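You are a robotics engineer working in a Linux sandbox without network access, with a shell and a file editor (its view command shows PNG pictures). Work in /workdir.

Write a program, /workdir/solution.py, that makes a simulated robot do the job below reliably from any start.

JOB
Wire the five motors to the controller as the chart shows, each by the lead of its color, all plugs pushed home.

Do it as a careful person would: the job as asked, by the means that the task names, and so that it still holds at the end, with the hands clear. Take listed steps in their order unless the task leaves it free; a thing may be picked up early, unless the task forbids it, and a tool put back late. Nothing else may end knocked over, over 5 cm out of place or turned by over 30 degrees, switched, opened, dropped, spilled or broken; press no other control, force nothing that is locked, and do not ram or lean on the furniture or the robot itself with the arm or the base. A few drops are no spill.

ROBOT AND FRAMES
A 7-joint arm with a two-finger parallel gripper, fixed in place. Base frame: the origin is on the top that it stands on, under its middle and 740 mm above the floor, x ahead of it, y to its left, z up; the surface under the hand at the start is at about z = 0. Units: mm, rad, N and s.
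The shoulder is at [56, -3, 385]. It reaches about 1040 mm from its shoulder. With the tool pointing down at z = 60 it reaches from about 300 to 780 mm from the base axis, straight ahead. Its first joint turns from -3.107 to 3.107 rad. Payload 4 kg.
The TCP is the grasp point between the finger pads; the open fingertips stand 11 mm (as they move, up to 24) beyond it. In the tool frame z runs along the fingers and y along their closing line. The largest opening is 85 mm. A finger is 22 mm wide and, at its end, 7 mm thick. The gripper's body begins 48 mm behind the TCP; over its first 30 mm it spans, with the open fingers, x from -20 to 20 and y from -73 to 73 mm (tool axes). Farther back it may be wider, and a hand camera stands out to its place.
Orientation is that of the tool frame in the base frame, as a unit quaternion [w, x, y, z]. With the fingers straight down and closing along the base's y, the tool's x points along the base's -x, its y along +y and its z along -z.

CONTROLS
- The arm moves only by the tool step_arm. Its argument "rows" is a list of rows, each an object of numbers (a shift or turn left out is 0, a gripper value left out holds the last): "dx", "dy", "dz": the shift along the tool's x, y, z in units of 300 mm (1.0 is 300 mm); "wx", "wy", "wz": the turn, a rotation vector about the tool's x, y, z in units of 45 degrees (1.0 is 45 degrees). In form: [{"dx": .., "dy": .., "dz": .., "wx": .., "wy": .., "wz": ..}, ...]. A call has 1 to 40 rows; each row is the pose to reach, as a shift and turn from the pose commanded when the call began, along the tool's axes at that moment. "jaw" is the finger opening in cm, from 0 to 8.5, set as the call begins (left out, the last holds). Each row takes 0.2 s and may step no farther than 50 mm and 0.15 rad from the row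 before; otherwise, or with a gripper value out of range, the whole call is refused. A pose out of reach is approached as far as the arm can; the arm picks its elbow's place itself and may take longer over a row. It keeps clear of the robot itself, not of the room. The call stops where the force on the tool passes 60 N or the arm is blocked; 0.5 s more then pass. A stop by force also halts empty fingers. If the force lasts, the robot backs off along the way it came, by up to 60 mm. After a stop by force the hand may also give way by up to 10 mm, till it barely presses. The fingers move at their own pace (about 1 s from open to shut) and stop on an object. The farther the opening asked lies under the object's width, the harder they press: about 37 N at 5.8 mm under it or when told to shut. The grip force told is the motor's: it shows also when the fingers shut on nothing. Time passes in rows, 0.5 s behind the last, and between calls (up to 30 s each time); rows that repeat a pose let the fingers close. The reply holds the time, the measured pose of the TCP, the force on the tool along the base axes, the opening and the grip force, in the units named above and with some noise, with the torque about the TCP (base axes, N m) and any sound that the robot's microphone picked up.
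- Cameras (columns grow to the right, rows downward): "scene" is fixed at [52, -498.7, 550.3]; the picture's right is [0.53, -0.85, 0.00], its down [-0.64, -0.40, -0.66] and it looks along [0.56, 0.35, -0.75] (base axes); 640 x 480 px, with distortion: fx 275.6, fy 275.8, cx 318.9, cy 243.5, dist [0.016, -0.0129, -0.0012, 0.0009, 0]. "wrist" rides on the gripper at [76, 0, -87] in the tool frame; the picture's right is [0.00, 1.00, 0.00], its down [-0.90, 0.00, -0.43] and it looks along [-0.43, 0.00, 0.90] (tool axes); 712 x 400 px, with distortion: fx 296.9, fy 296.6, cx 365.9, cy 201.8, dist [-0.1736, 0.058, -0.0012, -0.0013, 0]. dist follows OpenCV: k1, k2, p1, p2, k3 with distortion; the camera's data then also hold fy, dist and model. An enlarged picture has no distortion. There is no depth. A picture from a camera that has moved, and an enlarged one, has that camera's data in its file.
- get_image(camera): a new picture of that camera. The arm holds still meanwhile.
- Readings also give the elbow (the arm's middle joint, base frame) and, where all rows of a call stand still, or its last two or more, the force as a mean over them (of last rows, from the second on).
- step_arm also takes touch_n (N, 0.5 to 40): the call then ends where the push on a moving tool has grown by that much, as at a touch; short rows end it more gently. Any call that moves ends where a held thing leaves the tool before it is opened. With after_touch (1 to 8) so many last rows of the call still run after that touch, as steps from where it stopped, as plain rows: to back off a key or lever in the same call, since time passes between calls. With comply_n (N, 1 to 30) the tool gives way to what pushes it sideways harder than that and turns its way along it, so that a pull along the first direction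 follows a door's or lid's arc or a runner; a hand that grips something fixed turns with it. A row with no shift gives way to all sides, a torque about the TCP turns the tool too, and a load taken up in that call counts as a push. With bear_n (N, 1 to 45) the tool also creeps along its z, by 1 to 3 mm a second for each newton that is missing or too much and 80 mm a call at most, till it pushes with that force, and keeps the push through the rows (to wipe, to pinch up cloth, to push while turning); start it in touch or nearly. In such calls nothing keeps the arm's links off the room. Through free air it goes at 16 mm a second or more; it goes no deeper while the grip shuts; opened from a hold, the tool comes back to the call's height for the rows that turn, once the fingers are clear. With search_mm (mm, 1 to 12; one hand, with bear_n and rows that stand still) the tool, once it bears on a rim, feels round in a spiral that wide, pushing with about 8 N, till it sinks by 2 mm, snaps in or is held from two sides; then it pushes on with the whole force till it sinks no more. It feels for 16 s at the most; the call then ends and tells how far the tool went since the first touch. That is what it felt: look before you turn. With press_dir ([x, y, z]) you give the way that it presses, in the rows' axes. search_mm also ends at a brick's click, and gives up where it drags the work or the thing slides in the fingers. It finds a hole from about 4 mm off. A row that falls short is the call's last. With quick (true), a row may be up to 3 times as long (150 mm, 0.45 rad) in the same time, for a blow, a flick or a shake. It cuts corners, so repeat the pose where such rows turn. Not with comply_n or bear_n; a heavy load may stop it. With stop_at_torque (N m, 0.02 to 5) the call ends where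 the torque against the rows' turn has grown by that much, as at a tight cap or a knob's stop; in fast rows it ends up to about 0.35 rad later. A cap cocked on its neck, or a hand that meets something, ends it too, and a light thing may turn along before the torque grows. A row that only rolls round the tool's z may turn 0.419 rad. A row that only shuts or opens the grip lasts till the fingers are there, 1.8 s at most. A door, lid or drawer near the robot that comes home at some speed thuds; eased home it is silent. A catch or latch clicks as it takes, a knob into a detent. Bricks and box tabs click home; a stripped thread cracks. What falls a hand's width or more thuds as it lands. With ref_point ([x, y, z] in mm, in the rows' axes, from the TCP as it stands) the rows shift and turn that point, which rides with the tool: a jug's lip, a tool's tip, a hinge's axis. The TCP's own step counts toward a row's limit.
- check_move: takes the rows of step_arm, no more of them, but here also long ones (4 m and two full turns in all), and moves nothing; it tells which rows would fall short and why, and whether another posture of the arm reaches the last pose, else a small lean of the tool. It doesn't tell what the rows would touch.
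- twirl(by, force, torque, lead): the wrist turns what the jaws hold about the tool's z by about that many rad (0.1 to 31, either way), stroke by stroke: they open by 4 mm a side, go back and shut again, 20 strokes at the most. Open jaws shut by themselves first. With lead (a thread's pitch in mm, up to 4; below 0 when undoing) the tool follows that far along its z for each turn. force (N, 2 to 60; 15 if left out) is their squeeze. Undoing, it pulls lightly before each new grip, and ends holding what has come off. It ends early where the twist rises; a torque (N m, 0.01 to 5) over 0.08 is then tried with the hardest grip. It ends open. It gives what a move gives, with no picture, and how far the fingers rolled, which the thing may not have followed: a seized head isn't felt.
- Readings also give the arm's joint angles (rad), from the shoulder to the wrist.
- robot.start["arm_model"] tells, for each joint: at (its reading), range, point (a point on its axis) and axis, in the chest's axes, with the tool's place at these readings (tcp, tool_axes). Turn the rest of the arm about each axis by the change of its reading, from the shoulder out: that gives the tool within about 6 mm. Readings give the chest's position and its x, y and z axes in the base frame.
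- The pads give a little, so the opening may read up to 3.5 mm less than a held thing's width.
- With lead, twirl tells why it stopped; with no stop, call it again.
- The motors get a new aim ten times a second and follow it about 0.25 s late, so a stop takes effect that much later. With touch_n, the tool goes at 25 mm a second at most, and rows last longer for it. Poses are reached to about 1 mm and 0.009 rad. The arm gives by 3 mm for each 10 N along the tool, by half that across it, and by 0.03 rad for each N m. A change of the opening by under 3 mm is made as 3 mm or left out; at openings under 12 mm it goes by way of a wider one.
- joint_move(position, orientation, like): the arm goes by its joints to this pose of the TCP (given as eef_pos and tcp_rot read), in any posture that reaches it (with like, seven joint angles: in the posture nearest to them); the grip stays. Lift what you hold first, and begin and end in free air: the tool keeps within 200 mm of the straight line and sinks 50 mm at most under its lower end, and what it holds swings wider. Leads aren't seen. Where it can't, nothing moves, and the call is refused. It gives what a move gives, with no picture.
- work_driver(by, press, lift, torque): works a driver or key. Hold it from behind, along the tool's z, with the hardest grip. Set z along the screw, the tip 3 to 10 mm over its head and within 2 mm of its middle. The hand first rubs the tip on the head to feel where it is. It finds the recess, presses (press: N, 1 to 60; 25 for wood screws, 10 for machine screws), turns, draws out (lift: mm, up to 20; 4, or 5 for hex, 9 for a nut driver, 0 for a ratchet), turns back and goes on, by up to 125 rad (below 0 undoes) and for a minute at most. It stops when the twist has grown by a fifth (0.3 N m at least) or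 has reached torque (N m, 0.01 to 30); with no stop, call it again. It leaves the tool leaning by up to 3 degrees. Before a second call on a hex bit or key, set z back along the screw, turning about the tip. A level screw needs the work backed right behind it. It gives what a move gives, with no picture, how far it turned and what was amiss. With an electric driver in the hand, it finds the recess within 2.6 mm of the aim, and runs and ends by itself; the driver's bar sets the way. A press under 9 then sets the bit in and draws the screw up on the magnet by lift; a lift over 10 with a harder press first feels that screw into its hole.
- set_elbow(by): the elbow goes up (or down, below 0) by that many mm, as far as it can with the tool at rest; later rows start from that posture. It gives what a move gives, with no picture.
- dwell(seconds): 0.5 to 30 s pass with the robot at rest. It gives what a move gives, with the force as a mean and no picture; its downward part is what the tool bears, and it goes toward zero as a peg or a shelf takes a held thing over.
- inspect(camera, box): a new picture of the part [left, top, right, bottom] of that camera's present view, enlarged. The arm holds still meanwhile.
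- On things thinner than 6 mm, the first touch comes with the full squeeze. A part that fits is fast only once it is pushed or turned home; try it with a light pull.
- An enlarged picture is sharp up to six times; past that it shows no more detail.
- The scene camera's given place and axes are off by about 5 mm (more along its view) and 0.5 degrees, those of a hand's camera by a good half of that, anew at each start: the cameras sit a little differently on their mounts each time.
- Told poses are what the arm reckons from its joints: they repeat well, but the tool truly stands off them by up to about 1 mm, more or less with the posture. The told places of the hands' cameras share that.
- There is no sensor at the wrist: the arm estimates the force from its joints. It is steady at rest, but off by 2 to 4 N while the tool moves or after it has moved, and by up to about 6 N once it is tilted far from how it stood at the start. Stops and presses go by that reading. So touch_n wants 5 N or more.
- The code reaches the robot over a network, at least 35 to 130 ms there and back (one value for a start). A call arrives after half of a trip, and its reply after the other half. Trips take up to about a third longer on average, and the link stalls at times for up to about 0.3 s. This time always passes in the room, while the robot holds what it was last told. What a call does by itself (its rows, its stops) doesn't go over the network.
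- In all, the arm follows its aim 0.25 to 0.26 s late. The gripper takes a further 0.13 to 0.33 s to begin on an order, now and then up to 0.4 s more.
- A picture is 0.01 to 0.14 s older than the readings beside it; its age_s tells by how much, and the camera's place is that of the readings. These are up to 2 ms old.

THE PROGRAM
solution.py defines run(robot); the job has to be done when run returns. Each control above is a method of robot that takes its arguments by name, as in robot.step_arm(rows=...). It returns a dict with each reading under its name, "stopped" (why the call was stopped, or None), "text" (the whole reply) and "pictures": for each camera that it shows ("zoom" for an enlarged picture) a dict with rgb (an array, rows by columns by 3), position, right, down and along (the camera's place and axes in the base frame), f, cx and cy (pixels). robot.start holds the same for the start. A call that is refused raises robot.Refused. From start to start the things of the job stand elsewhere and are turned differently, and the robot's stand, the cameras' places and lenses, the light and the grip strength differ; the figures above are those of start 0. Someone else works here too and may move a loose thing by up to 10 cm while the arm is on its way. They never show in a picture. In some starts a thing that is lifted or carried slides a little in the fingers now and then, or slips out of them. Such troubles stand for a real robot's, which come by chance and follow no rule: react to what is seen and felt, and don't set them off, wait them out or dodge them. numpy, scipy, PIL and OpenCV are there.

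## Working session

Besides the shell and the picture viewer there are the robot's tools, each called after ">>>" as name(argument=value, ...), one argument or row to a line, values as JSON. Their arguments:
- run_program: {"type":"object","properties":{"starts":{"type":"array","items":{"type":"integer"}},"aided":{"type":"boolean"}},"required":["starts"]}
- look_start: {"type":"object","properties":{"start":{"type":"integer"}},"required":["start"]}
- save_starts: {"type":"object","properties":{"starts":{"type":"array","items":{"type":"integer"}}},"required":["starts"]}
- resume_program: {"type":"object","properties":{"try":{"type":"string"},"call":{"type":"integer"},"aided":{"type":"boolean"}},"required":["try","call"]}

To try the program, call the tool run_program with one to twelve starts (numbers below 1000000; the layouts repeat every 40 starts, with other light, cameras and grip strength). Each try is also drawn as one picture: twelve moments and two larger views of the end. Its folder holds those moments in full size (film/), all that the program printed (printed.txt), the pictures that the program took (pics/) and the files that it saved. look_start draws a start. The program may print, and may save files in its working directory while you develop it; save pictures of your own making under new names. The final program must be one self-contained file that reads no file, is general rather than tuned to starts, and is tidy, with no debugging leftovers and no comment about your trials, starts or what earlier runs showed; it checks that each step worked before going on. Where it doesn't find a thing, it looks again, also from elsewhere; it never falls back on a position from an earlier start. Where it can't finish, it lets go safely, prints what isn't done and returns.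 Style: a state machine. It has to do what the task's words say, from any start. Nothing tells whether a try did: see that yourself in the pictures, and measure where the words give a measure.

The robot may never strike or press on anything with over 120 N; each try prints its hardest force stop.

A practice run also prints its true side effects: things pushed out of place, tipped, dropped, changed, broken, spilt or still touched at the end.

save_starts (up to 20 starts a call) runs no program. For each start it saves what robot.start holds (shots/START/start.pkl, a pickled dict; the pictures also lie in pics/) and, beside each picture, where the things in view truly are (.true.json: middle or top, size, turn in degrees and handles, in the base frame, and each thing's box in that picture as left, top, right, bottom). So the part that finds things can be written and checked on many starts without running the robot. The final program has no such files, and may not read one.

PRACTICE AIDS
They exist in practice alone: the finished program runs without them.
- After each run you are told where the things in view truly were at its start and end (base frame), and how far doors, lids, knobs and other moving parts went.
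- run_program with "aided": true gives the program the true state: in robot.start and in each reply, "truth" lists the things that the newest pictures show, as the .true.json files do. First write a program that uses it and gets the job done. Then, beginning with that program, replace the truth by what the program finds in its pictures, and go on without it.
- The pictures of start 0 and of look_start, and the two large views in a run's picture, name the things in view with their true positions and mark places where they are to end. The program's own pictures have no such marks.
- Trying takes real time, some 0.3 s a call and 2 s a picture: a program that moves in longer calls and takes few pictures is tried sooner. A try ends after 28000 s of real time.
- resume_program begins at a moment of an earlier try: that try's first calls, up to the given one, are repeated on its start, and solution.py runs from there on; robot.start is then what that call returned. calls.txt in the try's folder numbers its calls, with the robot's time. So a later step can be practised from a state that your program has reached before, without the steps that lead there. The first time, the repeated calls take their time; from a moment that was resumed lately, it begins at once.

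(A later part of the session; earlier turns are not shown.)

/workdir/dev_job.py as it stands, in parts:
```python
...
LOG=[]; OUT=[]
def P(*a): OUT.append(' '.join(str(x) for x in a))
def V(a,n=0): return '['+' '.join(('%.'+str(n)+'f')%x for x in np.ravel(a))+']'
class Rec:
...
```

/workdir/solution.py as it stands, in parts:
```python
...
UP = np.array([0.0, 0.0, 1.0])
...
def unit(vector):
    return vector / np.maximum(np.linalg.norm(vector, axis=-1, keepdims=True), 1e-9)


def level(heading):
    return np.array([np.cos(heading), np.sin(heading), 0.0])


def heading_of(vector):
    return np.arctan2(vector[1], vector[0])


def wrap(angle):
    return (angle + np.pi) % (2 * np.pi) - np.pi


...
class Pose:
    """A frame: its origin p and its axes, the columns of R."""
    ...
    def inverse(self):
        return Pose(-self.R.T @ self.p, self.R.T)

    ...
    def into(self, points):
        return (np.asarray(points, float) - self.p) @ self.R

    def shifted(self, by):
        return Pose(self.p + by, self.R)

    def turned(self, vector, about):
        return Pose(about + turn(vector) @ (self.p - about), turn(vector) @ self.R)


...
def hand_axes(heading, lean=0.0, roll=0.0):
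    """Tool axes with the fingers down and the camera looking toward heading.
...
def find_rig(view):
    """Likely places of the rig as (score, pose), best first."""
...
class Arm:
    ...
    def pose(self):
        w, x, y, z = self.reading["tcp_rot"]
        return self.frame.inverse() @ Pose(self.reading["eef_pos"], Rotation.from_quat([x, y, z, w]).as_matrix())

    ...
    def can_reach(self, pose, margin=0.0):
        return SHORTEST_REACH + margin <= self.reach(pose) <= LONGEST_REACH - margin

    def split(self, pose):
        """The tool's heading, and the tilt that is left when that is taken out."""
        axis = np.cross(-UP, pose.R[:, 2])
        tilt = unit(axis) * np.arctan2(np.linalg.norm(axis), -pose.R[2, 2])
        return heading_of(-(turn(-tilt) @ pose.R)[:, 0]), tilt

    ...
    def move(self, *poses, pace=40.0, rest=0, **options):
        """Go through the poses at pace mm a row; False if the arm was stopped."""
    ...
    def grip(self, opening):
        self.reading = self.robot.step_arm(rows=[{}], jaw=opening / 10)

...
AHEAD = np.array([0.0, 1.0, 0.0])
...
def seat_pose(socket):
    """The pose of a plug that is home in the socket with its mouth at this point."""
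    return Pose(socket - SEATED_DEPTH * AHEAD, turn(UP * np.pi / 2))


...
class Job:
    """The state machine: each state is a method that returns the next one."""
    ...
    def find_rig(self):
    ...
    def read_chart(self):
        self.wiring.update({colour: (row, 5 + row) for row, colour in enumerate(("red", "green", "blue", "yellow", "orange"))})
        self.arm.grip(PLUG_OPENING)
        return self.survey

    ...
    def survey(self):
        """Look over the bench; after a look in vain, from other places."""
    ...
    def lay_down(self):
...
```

View /workdir/v/w2.png

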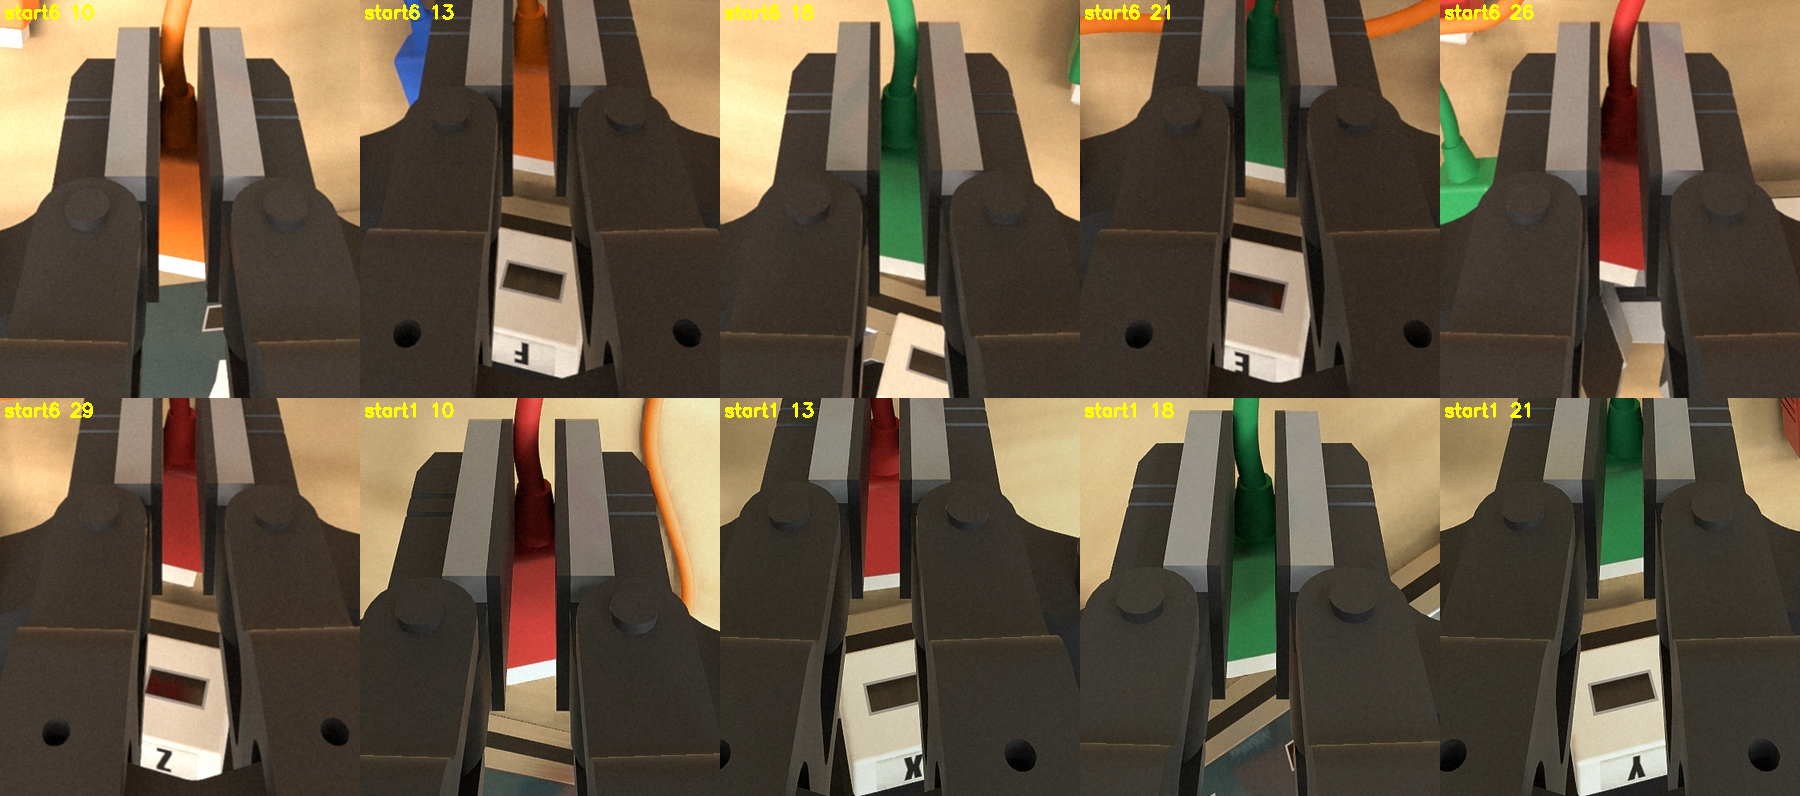

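View /workdir/v/w.png

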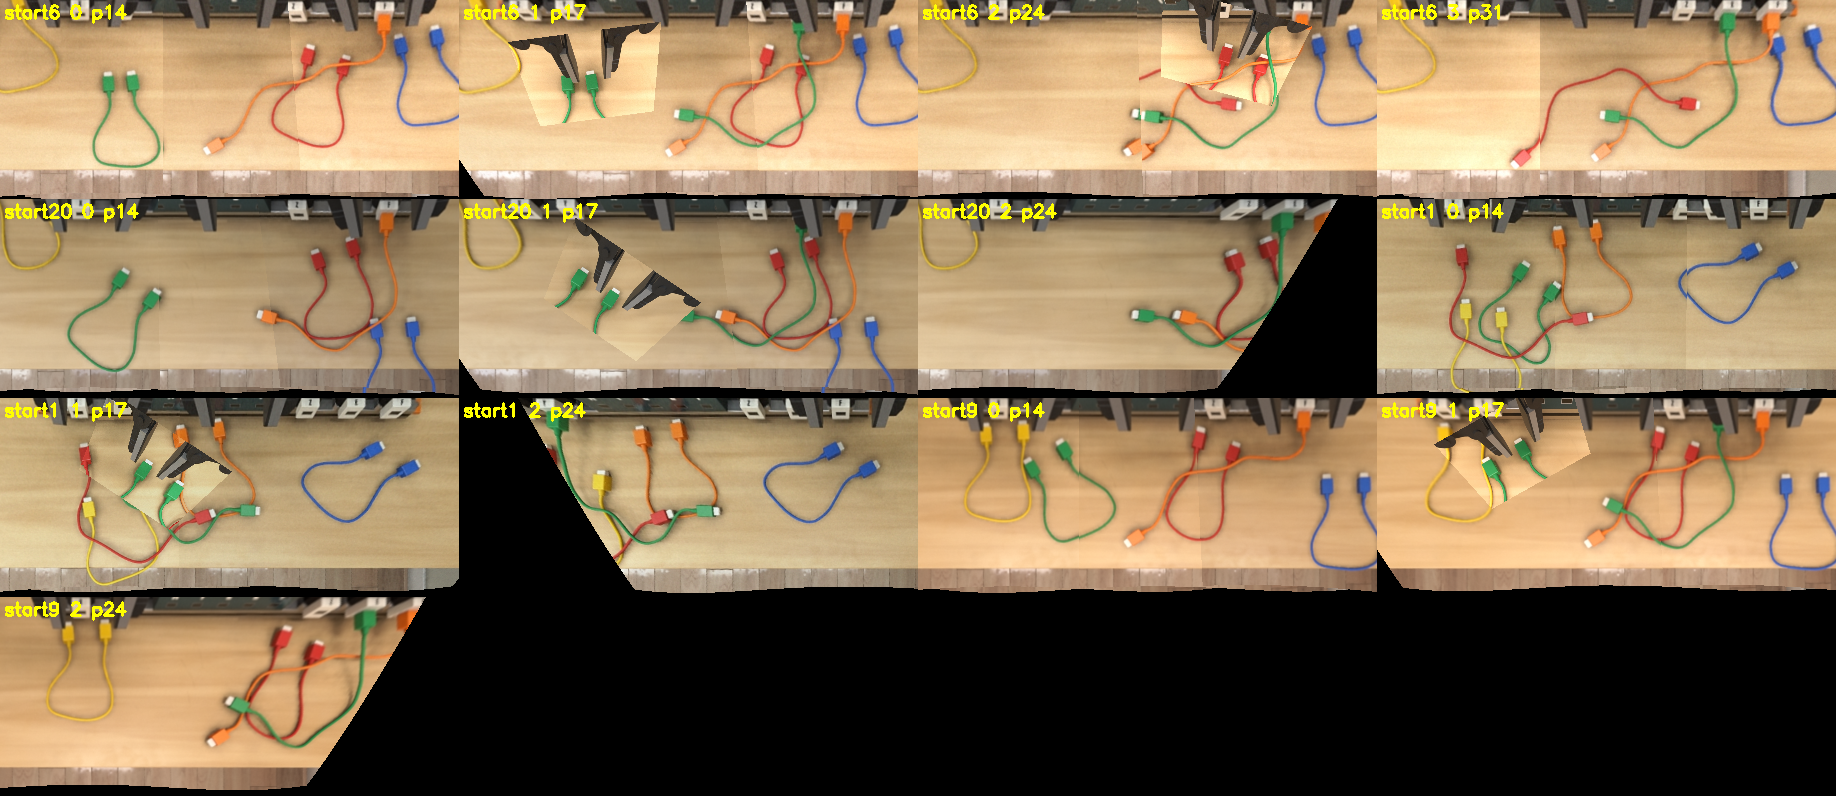

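```bash
cd /workdir; cat runs/01[2-5]*/trace.txt | grep "^ *#" | sed -E 's/^ *#[0-9]+ \[[^]]*\] F \[[^]]*\] [0-9.]+ //; s/[0-9]+/N/g' | sort | uniq -c | sort -rn | head -20; grep -h -B4 -A3 -i "left the\|slip\|leaves" runs/01[2-5]*/trace.txt | cut -c1-200 | head -60; python - <<'EOF'
import pickle
s=pickle.load(open('/workdir/shots/0/start.pkl','rb')); print(s['arm_model']['range'])
EOF
```

```text
    379 rN: T
     96 rN: T heard: snap
     22  heard: pop
     16  heard: snap
     10 rN: the held thing left the tool; the commanded pose is now the measured one
      7 rN: the arm was blocked; the commanded pose is now the measured one
      3 rN: Tx pN pN pN pN pN pN pN pN pN pN pN pN pN pN
      3  heard: thud
      2 rN: the arm was blocked; the commanded pose is now the measured one heard: snap
      2  heard: popx pN pN pN pN pN pN pN pN pN pN pN pN pN pN
      1 rN: the force on the tool passed its limit at N N (the readings are from after the stop);
      1 rN: the arm was blocked (hand on something outside); the commanded pose is now the measure
      1 rN: the arm was blocked (hand on something outside); the commanded pose is now the measur
choose #256 t=398
    plan red [111.8 -69.2 6.0] hd 68  b6 a0 sock 5 cord 0.0 cost 0.4 lean/roll [17 0] tip 0 reach 540
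grasp #257 t=401
    #259 [108.2 -78.5 29.3] F [-2 -0 4] 27.2 r10: T
    #262 [105.5 -84.7 88.8] F [-1 -2 -1] 0.0 r6: the held thing left the tool; the commanded pose is now the measured one
lay_down #262 t=409
survey #264 t=412 p89 p90 p91
    r[166 -97]65/1.4/3/0 r[112 -71]66/1.3/0/0
--
look_closely #347 t=529 p112 p113 p114
choose #352 t=533
    plan red [-2.4 -144.1 5.9] hd 82  b123 a0 sock None cord 0.0 cost 7.0 lean/roll [-14 -11] tip 5 reach 631
grasp #353 t=536
    #356 [-9.4 -138.3 37.5] F [1 2 0] 0.0 r1: the held thing left the tool; the commanded pose is now the measured one
survey #358 t=544 p115 p116 p117
    r[17 -163]52/1.3/203/0 r[0 -146]80/1.3/172/0 b[159 -26]88/1.3/1/0 b[197 -28]42/1.1/0/0
choose #364 t=552
--
look_closely #157 t=240 p54 p55 p56
choose #162 t=243
    plan orange [101.3 -61.7 6.0] hd 95  b0 a0 sock 9 cord 0.0 cost 0.9 lean/roll [0 -13] tip -0 reach 562
grasp #163 t=245
    #166 [97.5 -66.8 34.2] F [-0 1 1] 0.0 r1: the held thing left the tool; the commanded pose is now the measured one
survey #168 t=254 p57 p58 p59
    b[282 -176]79/1.4/0/0 b[341 -186]78/1.4/0/0 y[-331 -42]113/1.2/19/1 y[-274 -20]111/1.2/16/0 o[117 -55]87/1.2/0/0
choose #174 t=261
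--
choose #139 t=225
    plan red [57.1 -107.5 6.0] hd 4  b49 a0 sock None cord 0.0 cost 7.0 lean/roll [-14 11] tip 5 reach 643
grasp #140 t=227
lay_down #144 t=235
    #145 [-59.7 -88.1 99.8] F [0 -0 -1] 0.0 r15: the held thing left the tool; the commanded pose is now the measured one
    #148 [-72.9 -85.2 38.3] F [-1 1 1] 0.0 r6: T
survey #150 t=246 p48 p49 p50
    r[-44 -82]46/1.1/127/5 b[278 -29]72/1.4/0/0 b[335 -47]71/1.3/0/0 y[-194 -95]79/1.3/9/0 y[-250 -88]84/1.3/10/2 o[6 -83]35/1.2/0/0 o[-73 -82]119/1.2/91/0
--
    plan red [207.7 -29.9 6.0] hd 16  b11 a78 sock None cord 34.0 cost 9.4 lean/roll [-0 23] tip 0 reach 638
grasp #247 t=376
    #249 [173.1 -48.2 29.3] F [-1 -0 0] 26.7 r11: T
lay_down #251 t=384
    #252 [131.6 -99.2 80.1] F [1 -2 -0] 0.0 r19: the held thing left the tool; the commanded pose is now the measured one
survey #256 t=394 p85 p86 p87
    r[226 -96]9/1.4/75/0 r[189 -19]88/1.3/0/0
choose #262 t=401
--
choose #223 t=337
    plan red [-180.0 -37.3 5.9] hd 108  b0 a0 sock None cord 0.0 cost 7.1 lean/roll [26 -23] tip 0 reach 334
grasp #224 t=339
    #226 [-186.1 -50.5 31.2] F [-2 1 2] 26.8 r11: T
    #227 [-185.9 -50.3 35.4] F [-1 -1 2] 0.0 r1: the held thing left the tool; the commanded pose is now the measured one
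survey #229 t=348 p78 p79 p80
    r[-171 -33]106/1.4/0/1 b[298 -30]53/1.4/173/0 b[347 -66]53/1.3/0/0 y[-225 -170]63/1.5/0/0 y[-279 -142]64/1.3/7/0
choose #235 t=356
--
    #42 [269.3 -25.1 58.9] F [0 -26 -1] 18.8  heard: snap
  o28 [0 4 0] F [-0 24 -1] d8.6 dp [-0.4 -28.3 1.7] dr [-2.0 -0.2 -1.5] 18.8 S
R {} snap p14 p15 p16 p17 p18 p19 p20 p21 p22 p23 p24 p25 p26 p27 p28 p29 p30 p31 p32 p33 p34 p35 p36 p37 p38 p39 p40 p41 p42 p43 p44 p45 p46 p47 p48 p49 p50 p51 p52 p53
  o-25 [0 0 0] F [-1 -20 -4] d8.3 dp [0.9 23.0 0.8] dr [1.3 0.8 1.5] 18.8 
    #44 [269.0 -97.5 87.3] F [0 2 0] 0.0 r2: the held thing left the tool; the commanded pose is now the measured one
    #61 [-30.4 -111.7 35.6] F [-2 1 1] 26.8 r9: T
[[-3.05433, 3.05433], [-2.19911, 2.19911], [-3.05433, 3.05433], [0.03491, 2.53073], [-3.05433, 3.05433], [-2.04204, 2.04204], [-3.05433, 3.05433]]
```

```bash
cd /workdir; for f in runs/012*/trace.txt; do grep -B3 "heard: pop" $f | cut -c1-130 | sed "s/^/${f:14:2} /"; done | head -70; grep -h "blocked\|thud" runs/012*/trace.txt | cut -c1-150
```

```text
    #336 [40.1 -138.3 243.3] F [1 1 -2] 26.8  heard: thud
    #358 [211.4 -118.9 225.5] F [-1 3 -2] 27.2  heard: thud
    #279 [210.0 -45.2 53.0] F [-3 -3 -2] 7.6 r30: the arm was blocked; the commanded pose is now the measured one heard: snapsed: -e expression #1, char 8: unknown option to 's'
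sed: -e expression #1, char 8: unknown option to 's'
sed: -e expression #1, char 8: unknown option to 's'
sed: -e expression #1, char 8: unknown option to 's'
sed: -e expression #1, char 8: unknown option to 's'
sed: -e expression #1, char 8: unknown option to 's'
sed: -e expression #1, char 8: unknown option to 's'
```

```bash
cd /workdir; grep -c "heard: pop" runs/01[2-5]*/trace.txt | grep -v ":0"; grep -h -B3 "heard: pop" runs/012*/trace.txt | cut -c1-130 | head -40
```

```text
runs/012_start5/trace.txt:1
runs/012_start9/trace.txt:1
runs/013_start2/trace.txt:6
runs/013_start5/trace.txt:3
runs/013_start6/trace.txt:6
runs/014_start20/trace.txt:1
runs/014_start24/trace.txt:5
runs/014_start6/trace.txt:1
grasp #308 t=484
    #310 [-156.0 -79.1 24.1] F [0 2 1] 26.8 r11: T
lay_down #312 t=492
    #313 [-81.2 -155.9 79.7] F [0 1 1] 3.1  heard: pop
--
grasp #277 t=425 p87
    held [-6.4 0.8 23.6][-1.0 7.2 0.3] 0.81 18.0 prior [-4.1 0.0 23.5][0.0 10.0 -0.0]
lay_down #282 t=432
    #286 [7.6 -93.9 30.2] F [-1 -1 2] 18.0  heard: pop
```

```bash
cd /workdir; cat > x6.py <<'EOF'

def run(robot):
    rec=Rec(robot); job=Job(rec); rec.job=job; arm=job.arm; P('x')
    job.find_rig(); job.read_chart(); job.survey()
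    def truth(colour,ref):
        rec.tag='land'; r=rec.get_image(camera='scene'); t=r['truth']; o=[]
        for th in (t['things'] if isinstance(t,dict) else t):
            if th['name']==colour+' plug':
                p=arm.frame.into(th['centre'])
                if np.linalg.norm(p-(arm.pose@job.grip).p)>15: o.append('%s hd %d z%s t%s'%(V(p-ref),np.degrees(wrap(np.radians(th['yaw']+90)-heading_of(arm.frame.R[:,0]))),th['foot_top_z'],th['tilt']))
        return o
    def top(p,z,hd):
        q=Pose([p[0],p[1],z],hand_axes(hd))
        for a in np.linspace(0,0.8,17):
            r=q.turned(unit(np.cross(q.p-arm.shoulder,UP))*a,q.p)
            if arm.can_reach(r,10): return r
        return q
    try:
        for colour,side in (('green',-1),('orange',1)):
            c=sorted([p for p in job.bench.plugs if p.colour==colour],key=lambda p:p.pose.p[0]*side)
            plug=c[-1]; job.bench.plugs=[plug]; job.wiring.clear(); job.wiring[colour]=(1,)
            state=job.choose
            while state and state.__name__!='carry' and job.grasps<6: state=state()
            s1=np.array([-110.,0,0]) if side<0 else np.array([60.,0,0])
            seat=seat_pose(s1+34*UP)@job.grip.inverse()
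            V_=[(20,20,244,-149),(-10,-10,230,-120),(-40,-40,190,-120),(-70,-70,140,-120),(20,20,180,-149),(-10,-10,170,-120),(-40,-40,130,-120)] if side<0 else [(20,20,244,-149),(20,20,180,-149),(-10,20,230,-120),(-40,20,190,-110),(-40,20,130,-110),(20,60,180,-149),(-70,90,110,-100)]
            for psi,hd,lx,ly in V_:
                m=lambda a: np.radians(a if side>0 else 180-a)
                way=level(m(psi)); land=s1+[-side*lx,ly,0]; here=arm.pose
                arm.move(top(here.p+[0,-60,0],400,arm.split(here)[0]),top(land,400,m(hd)),pace=30,rest=4); hang=truth(colour,land)
                arm.move(top(land,330,m(hd)),top(land+120*way,230,m(hd)),seat.shifted(-60*AHEAD+70*UP),seat.shifted(-50*AHEAD),seat.shifted(-14*AHEAD),pace=20,rest=2)
                P(colour,side,psi,hd,lx,ly,'hang',hang,'T',truth(colour,s1))
                arm.move(seat.shifted(-50*AHEAD+50*UP))
            job.lay_down(); job.read_chart(); job.survey()
    finally:
        open('trace.txt','w').write('\n'.join(OUT)); pickle.dump(dict(log=LOG),open('log.pkl','wb'))
EOF
cat src/[a-z]_*.py dev_job.py x6.py > solution.py; python chk.py | tail -1
```

```text
ok 1366 lines
```

>>> run_program(
  starts=[20,16,12],
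  aided=true,
)

```text
start 20: the program ran to its end; ended at 298 s after 142 calls; force stops 0; side effects: none; picture: runs/016_start20/film.png
truly, at the start (base frame, mm): red motor lead middle [778.0, -232.0, 3.0]; red plug middle [742.0, -155.0, 6.0], turned 20.0 degrees; red plug middle [799.0, -135.0, 6.0], turned 20.0 degrees; green motor lead middle [399.0, -276.0, 3.0]; green plug middle [422.0, -185.0, 6.0], turned -33.0 degrees; green plug middle [473.0, -217.0, 6.0], turned -33.0 degrees; blue motor lead middle [876.0, -356.0, -3.0]; blue plug middle [835.0, -272.0, 6.0], turned 7.0 degrees; blue plug middle [895.0, -265.0, 6.0], turned 7.0 degrees; yellow motor lead middle [272.0, -107.0, 4.0]; yellow plug middle [210.0, -30.0, 6.0], turned 23.0 degrees; yellow plug middle [265.0, -6.0, 6.0], turned 24.0 degrees; orange motor lead middle [532.0, -270.0, 3.0]; orange plug middle [544.0, -177.0, 6.0], turned -26.0 degrees; orange plug middle [598.0, -203.0, 6.0], turned -26.0 degrees; wiring chart middle [607.0, 190.0, 133.0], turned -3.0 degrees
truly, at the end (base frame, mm): red motor lead middle [777.0, -232.0, 3.0]; red plug middle [742.0, -155.0, 6.0], turned 19.0 degrees; red plug middle [799.0, -135.0, 6.0], turned 20.0 degrees; green motor lead middle [567.0, -266.0, 4.0]; green plug middle [504.0, -182.0, 7.0], turned 18.0 degrees; green plug middle [603.0, -172.0, 6.0], turned 0.0 degrees; blue motor lead middle [876.0, -356.0, -3.0]; blue plug middle [835.0, -272.0, 6.0], turned 7.0 degrees; blue plug middle [895.0, -265.0, 6.0], turned 7.0 degrees; yellow motor lead middle [272.0, -107.0, 4.0]; yellow plug middle [210.0, -30.0, 6.0], turned 23.0 degrees; yellow plug middle [265.0, -6.0, 6.0], turned 24.0 degrees; orange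 motor lead middle [624.0, -272.0, 5.0]; orange plug middle [529.0, -266.0, 6.0], turned 62.0 degrees; orange plug middle [566.0, -185.0, 7.0], turned 49.0 degrees

start 16: the program ran to its end; ended at 387 s after 202 calls; force stops 0; side effects: none; picture: runs/016_start16/film.png
truly, at the start (base frame, mm): red motor lead middle [683.0, 358.0, 3.0]; red plug middle [593.0, 386.0, 6.0], turned 54.0 degrees; red plug middle [628.0, 435.0, 6.0], turned 54.0 degrees; green motor lead middle [402.0, 166.0, 3.0]; green plug middle [344.0, 240.0, 6.0], turned 19.0 degrees; green plug middle [401.0, 260.0, 6.0], turned 19.0 degrees; blue motor lead middle [685.0, 455.0, 3.0]; blue plug middle [594.0, 504.0, 6.0], turned 17.0 degrees; blue plug middle [651.0, 522.0, 6.0], turned 17.0 degrees; yellow motor lead middle [317.0, -44.0, 3.0]; yellow plug middle [271.0, 38.0, 6.0], turned 11.0 degrees; yellow plug middle [330.0, 49.0, 6.0], turned 11.0 degrees; orange motor lead middle [562.0, 283.0, 3.0]; orange plug middle [475.0, 317.0, 6.0], turned 50.0 degrees; orange plug middle [513.0, 363.0, 6.0], turned 50.0 degrees
truly, at the end (base frame, mm): red motor lead middle [677.0, 348.0, 3.0]; red plug middle [561.0, 331.0, 6.0], turned 86.0 degrees; red plug middle [628.0, 435.0, 6.0], turned 54.0 degrees; green motor lead middle [496.0, 209.0, 8.0]; green plug middle [407.0, 243.0, 8.0], turned 43.0 degrees; green plug middle [470.0, 313.0, 18.0], turned 30.0 degrees; blue motor lead middle [685.0, 455.0, 3.0]; blue plug middle [594.0, 504.0, 6.0], turned 17.0 degrees; blue plug middle [651.0, 522.0, 6.0], turned 17.0 degrees; yellow motor lead middle [317.0, -44.0, 3.0]; yellow plug middle [271.0, 38.0, 6.0], turned 11.0 degrees; yellow plug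 middle [330.0, 49.0, 6.0], turned 11.0 degrees; orange motor lead middle [546.0, 264.0, 3.0]; orange plug middle [472.0, 313.0, 6.0], turned 38.0 degrees; orange plug middle [490.0, 327.0, 6.0], turned 58.0 degrees

start 12: the program ran to its end; ended at 306 s after 142 calls; force stops 0; side effects: none; picture: runs/016_start12/film.png
truly, at the start (base frame, mm): red motor lead middle [782.0, -230.0, 3.0]; red plug middle [765.0, -138.0, 6.0], turned -8.0 degrees; red plug middle [824.0, -146.0, 6.0], turned -8.0 degrees; green motor lead middle [460.0, -317.0, 2.0]; green plug middle [446.0, -225.0, 6.0], turned -10.0 degrees; green plug middle [505.0, -235.0, 6.0], turned -10.0 degrees; blue motor lead middle [866.0, -352.0, -2.0]; blue plug middle [852.0, -260.0, 6.0], turned -10.0 degrees; blue plug middle [911.0, -270.0, 6.0], turned -10.0 degrees; yellow motor lead middle [301.0, -200.0, 3.0]; yellow plug middle [240.0, -128.0, 6.0], turned 21.0 degrees; yellow plug middle [296.0, -106.0, 6.0], turned 21.0 degrees; orange motor lead middle [632.0, -202.0, 3.0]; orange plug middle [658.0, -111.0, 6.0], turned -35.0 degrees; orange plug middle [707.0, -146.0, 6.0], turned -35.0 degrees; wiring chart middle [731.0, 164.0, 133.0], turned -3.0 degrees
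truly, at the end (base frame, mm): red motor lead middle [782.0, -230.0, 3.0]; red plug middle [765.0, -138.0, 6.0], turned -9.0 degrees; red plug middle [824.0, -146.0, 6.0], turned -8.0 degrees; green motor lead middle [583.0, -268.0, 4.0]; green plug middle [526.0, -171.0, 7.0], turned 15.0 degrees; green plug middle [647.0, -186.0, 6.0], turned -21.0 degrees; blue motor lead middle [866.0, -352.0, -2.0]; blue plug middle [852.0, -260.0, 6.0], turned -10.0 degrees; blue plug middle [911.0, -270.0, 6.0], turned -10.0 degrees; yellow motor lead middle [300.0, -200.0, 3.0]; yellow plug middle [240.0, -128.0, 6.0], turned 21.0 degrees; yellow plug middle [296.0, -106.0, 6.0], turned 21.0 degrees; orange motor lead middle [586.0, -279.0, 6.0]; orange plug middle [506.0, -254.0, 6.0], turned 43.0 degrees; orange plug middle [550.0, -169.0, 7.0], turned 29.0 degrees; wiring chart middle [731.0, 164.0, 133.0], turned -3.0 degrees
```

```bash
cd /workdir; for s in 20 16 12; do echo == $s; grep "hang" runs/016_start$s/trace.txt | sed -E "s/ p[0-9]+//g; s/'//g; s/\.0//g" | cut -c1-150; done
```

```text
== 20
green -1 20 20 244 -149 hang [[57 -25 82] hd -15 z[60, 103] t6] T [[151 -130 7] hd 33 z[-1, 14] t86]
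green -1 -10 -10 230 -120 hang [[105 31 86] hd 9 z[64, 107] t7] T [[196 -113 6] hd 21 z[0, 12] t90]
green -1 -40 -40 190 -120 hang [[31 30 74] hd 46 z[53, 95] t8] T [[181 -85 6] hd 33 z[0, 12] t90]
green -1 -70 -70 140 -120 hang [[9 58 75] hd 74 z[54, 96] t5] T [[144 -69 8] hd 56 z[-1, 18] t79]
green -1 20 20 180 -149 hang [[-1 -51 75] hd -11 z[53, 98] t20] T [[139 -110 7] hd 47 z[0, 14] t86]
green -1 -10 -10 170 -120 hang [[44 4 73] hd 15 z[52, 95] t8] T [[188 -98 6] hd 26 z[0, 12] t90]
green -1 -40 -40 130 -120 hang [[37 31 73] hd 45 z[52, 95] t7] T [[153 -75 6] hd 49 z[0, 12] t90]
orange 1 20 20 244 -149 hang [[-52 -41 70] hd -160 z[48, 92] t8] T [[-151 -139 7] hd 154 z[-1, 15] t86]
orange 1 20 20 180 -149 hang [[-98 -7 77] hd -161 z[55, 98] t6] T [[-199 -149 7] hd 169 z[0, 14] t87]
orange 1 -10 20 230 -120 hang [[-89 13 79] hd -167 z[57, 100] t6] T [[-201 -124 6] hd 161 z[0, 13] t88]
orange 1 -40 20 190 -110 hang [[-97 -5 76] hd -160 z[54, 98] t7] T [[-198 -134 7] hd 164 z[0, 13] t88]
orange 1 -40 20 130 -110 hang [[-95 19 81] hd -167 z[59, 103] t9] T [[-156 -112 7] hd 140 z[-1, 15] t84]
orange 1 20 60 180 -149 hang [[5 -64 69] hd -114 z[46, 91] t10] T [[-135 -209 10] hd -178 z[3, 17] t88]
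orange 1 -70 90 110 -100 hang [[-3 -54 69] hd -94 z[48, 90] t5] T [[-100 -175 6] hd 157 z[0, 13] t89]
== 16
green -1 20 20 244 -149 hang [[88 -7 82] hd -15 z[61, 103] t4] T [[153 -138 9] hd 27 z[0, 18] t87]
green -1 -10 -10 230 -120 hang [[108 36 83] hd 6 z[62, 105] t9] T [[195 -97 8] hd 24 z[-1, 17] t83]
green -1 -40 -40 190 -120 hang [[43 43 75] hd 46 z[54, 96] t4] T [[201 -79 8] hd 32 z[-1, 17] t82]
green -1 -70 -70 140 -120 hang [[15 52 73] hd 77 z[52, 94] t5] T [[156 -43 10] hd 53 z[-1, 21] t81]
green -1 20 20 180 -149 hang [[38 -8 74] hd -9 z[53, 95] t8] T [[220 -153 10] hd 1 z[4, 16] t90]
green -1 -10 -10 170 -120 hang [[35 13 74] hd 20 z[53, 95] t9] T [[199 -91 7] hd 28 z[-1, 15] t84]
green -1 -40 -40 130 -120 hang [[31 33 72] hd 48 z[51, 94] t7] T [[148 -72 18] hd 49 z[12, 24] t90]
orange 1 20 20 244 -149 hang [[219 73 6] hd 82 z[0, 12] t90, [242 70 6] hd 102 z[0, 12] t90] T [[-25 -76 6] hd 82 z[0, 12] t90, [-2 -79 6] hd 102 z[0,
orange 1 20 20 180 -149 hang [[155 73 6] hd 82 z[0, 12] t90, [178 70 6] hd 102 z[0, 12] t90] T [[-25 -76 6] hd 82 z[0, 12] t90, [-2 -79 6] hd 102 z[0,
orange 1 -10 20 230 -120 hang [[205 44 6] hd 82 z[0, 12] t90, [228 41 6] hd 102 z[0, 12] t90] T [[-25 -76 6] hd 82 z[0, 12] t90, [-2 -79 6] hd 102 z[0
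orange 1 -40 20 190 -110 hang [[165 34 6] hd 82 z[0, 12] t90, [188 31 6] hd 102 z[0, 12] t90] T [[-25 -76 6] hd 82 z[0, 12] t90, [-2 -79 6] hd 102 z[0
orange 1 -40 20 130 -110 hang [[105 34 6] hd 82 z[0, 12] t90, [128 31 6] hd 102 z[0, 12] t90] T [[-25 -76 6] hd 82 z[0, 12] t90, [-2 -79 6] hd 102 z[0
orange 1 20 60 180 -149 hang [[155 73 6] hd 82 z[0, 12] t90, [178 70 6] hd 102 z[0, 12] t90] T [[-25 -76 6] hd 82 z[0, 12] t90, [-2 -79 6] hd 102 z[0,
orange 1 -70 90 110 -100 hang [[85 24 6] hd 82 z[0, 12] t90, [108 21 6] hd 102 z[0, 12] t90] T [[-25 -76 6] hd 82 z[0, 12] t90, [-2 -79 6] hd 102 z[0,
== 12
green -1 20 20 244 -149 hang [[76 -14 86] hd -15 z[65, 107] t2] T [[207 -146 10] hd 5 z[4, 16] t91]
green -1 -10 -10 230 -120 hang [[68 11 79] hd 13 z[58, 100] t3] T [[210 -121 10] hd 13 z[3, 17] t88]
green -1 -40 -40 190 -120 hang [[31 33 75] hd 46 z[53, 96] t7] T [[216 -98 11] hd 17 z[3, 19] t88]
green -1 -70 -70 140 -120 hang [[14 52 74] hd 73 z[53, 95] t5] T [[134 -79 8] hd 52 z[0, 16] t90]
green -1 20 20 180 -149 hang [[111 -2 85] hd -20 z[63, 107] t10] T [[205 -154 8] hd 5 z[0, 16] t88]
green -1 -10 -10 170 -120 hang [[47 5 73] hd 14 z[51, 94] t7] T [[210 -97 12] hd 20 z[4, 19] t91]
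green -1 -40 -40 130 -120 hang [[35 32 74] hd 45 z[53, 95] t7] T [[149 -79 7] hd 47 z[0, 13] t88]
orange 1 20 20 244 -149 hang [[-108 -5 86] hd -162 z[64, 107] t8] T [[-132 -130 7] hd 146 z[0, 14] t88]
orange 1 20 20 180 -149 hang [[-42 -21 75] hd -166 z[53, 96] t8] T [[-202 -147 6] hd 171 z[0, 13] t89]
orange 1 -10 20 230 -120 hang [[-33 -27 73] hd -162 z[51, 94] t8] T [[-201 -138 6] hd 167 z[0, 12] t90]
orange 1 -40 20 190 -110 hang [[-91 -9 80] hd -161 z[59, 102] t5] T [[-200 -131 6] hd 165 z[0, 12] t90]
orange 1 -40 20 130 -110 hang [[-43 -29 75] hd -163 z[53, 96] t8] T [[-172 -132 6] hd 154 z[0, 13] t88]
orange 1 20 60 180 -149 hang [[-15 -50 73] hd -123 z[51, 95] t8] T [[-187 -187 6] hd -178 z[0, 12] t90]
orange 1 -70 90 110 -100 hang [[-20 -47 75] hd -98 z[53, 96] t6] T [[-111 -172 10] hd 161 z[2, 17] t86]
```

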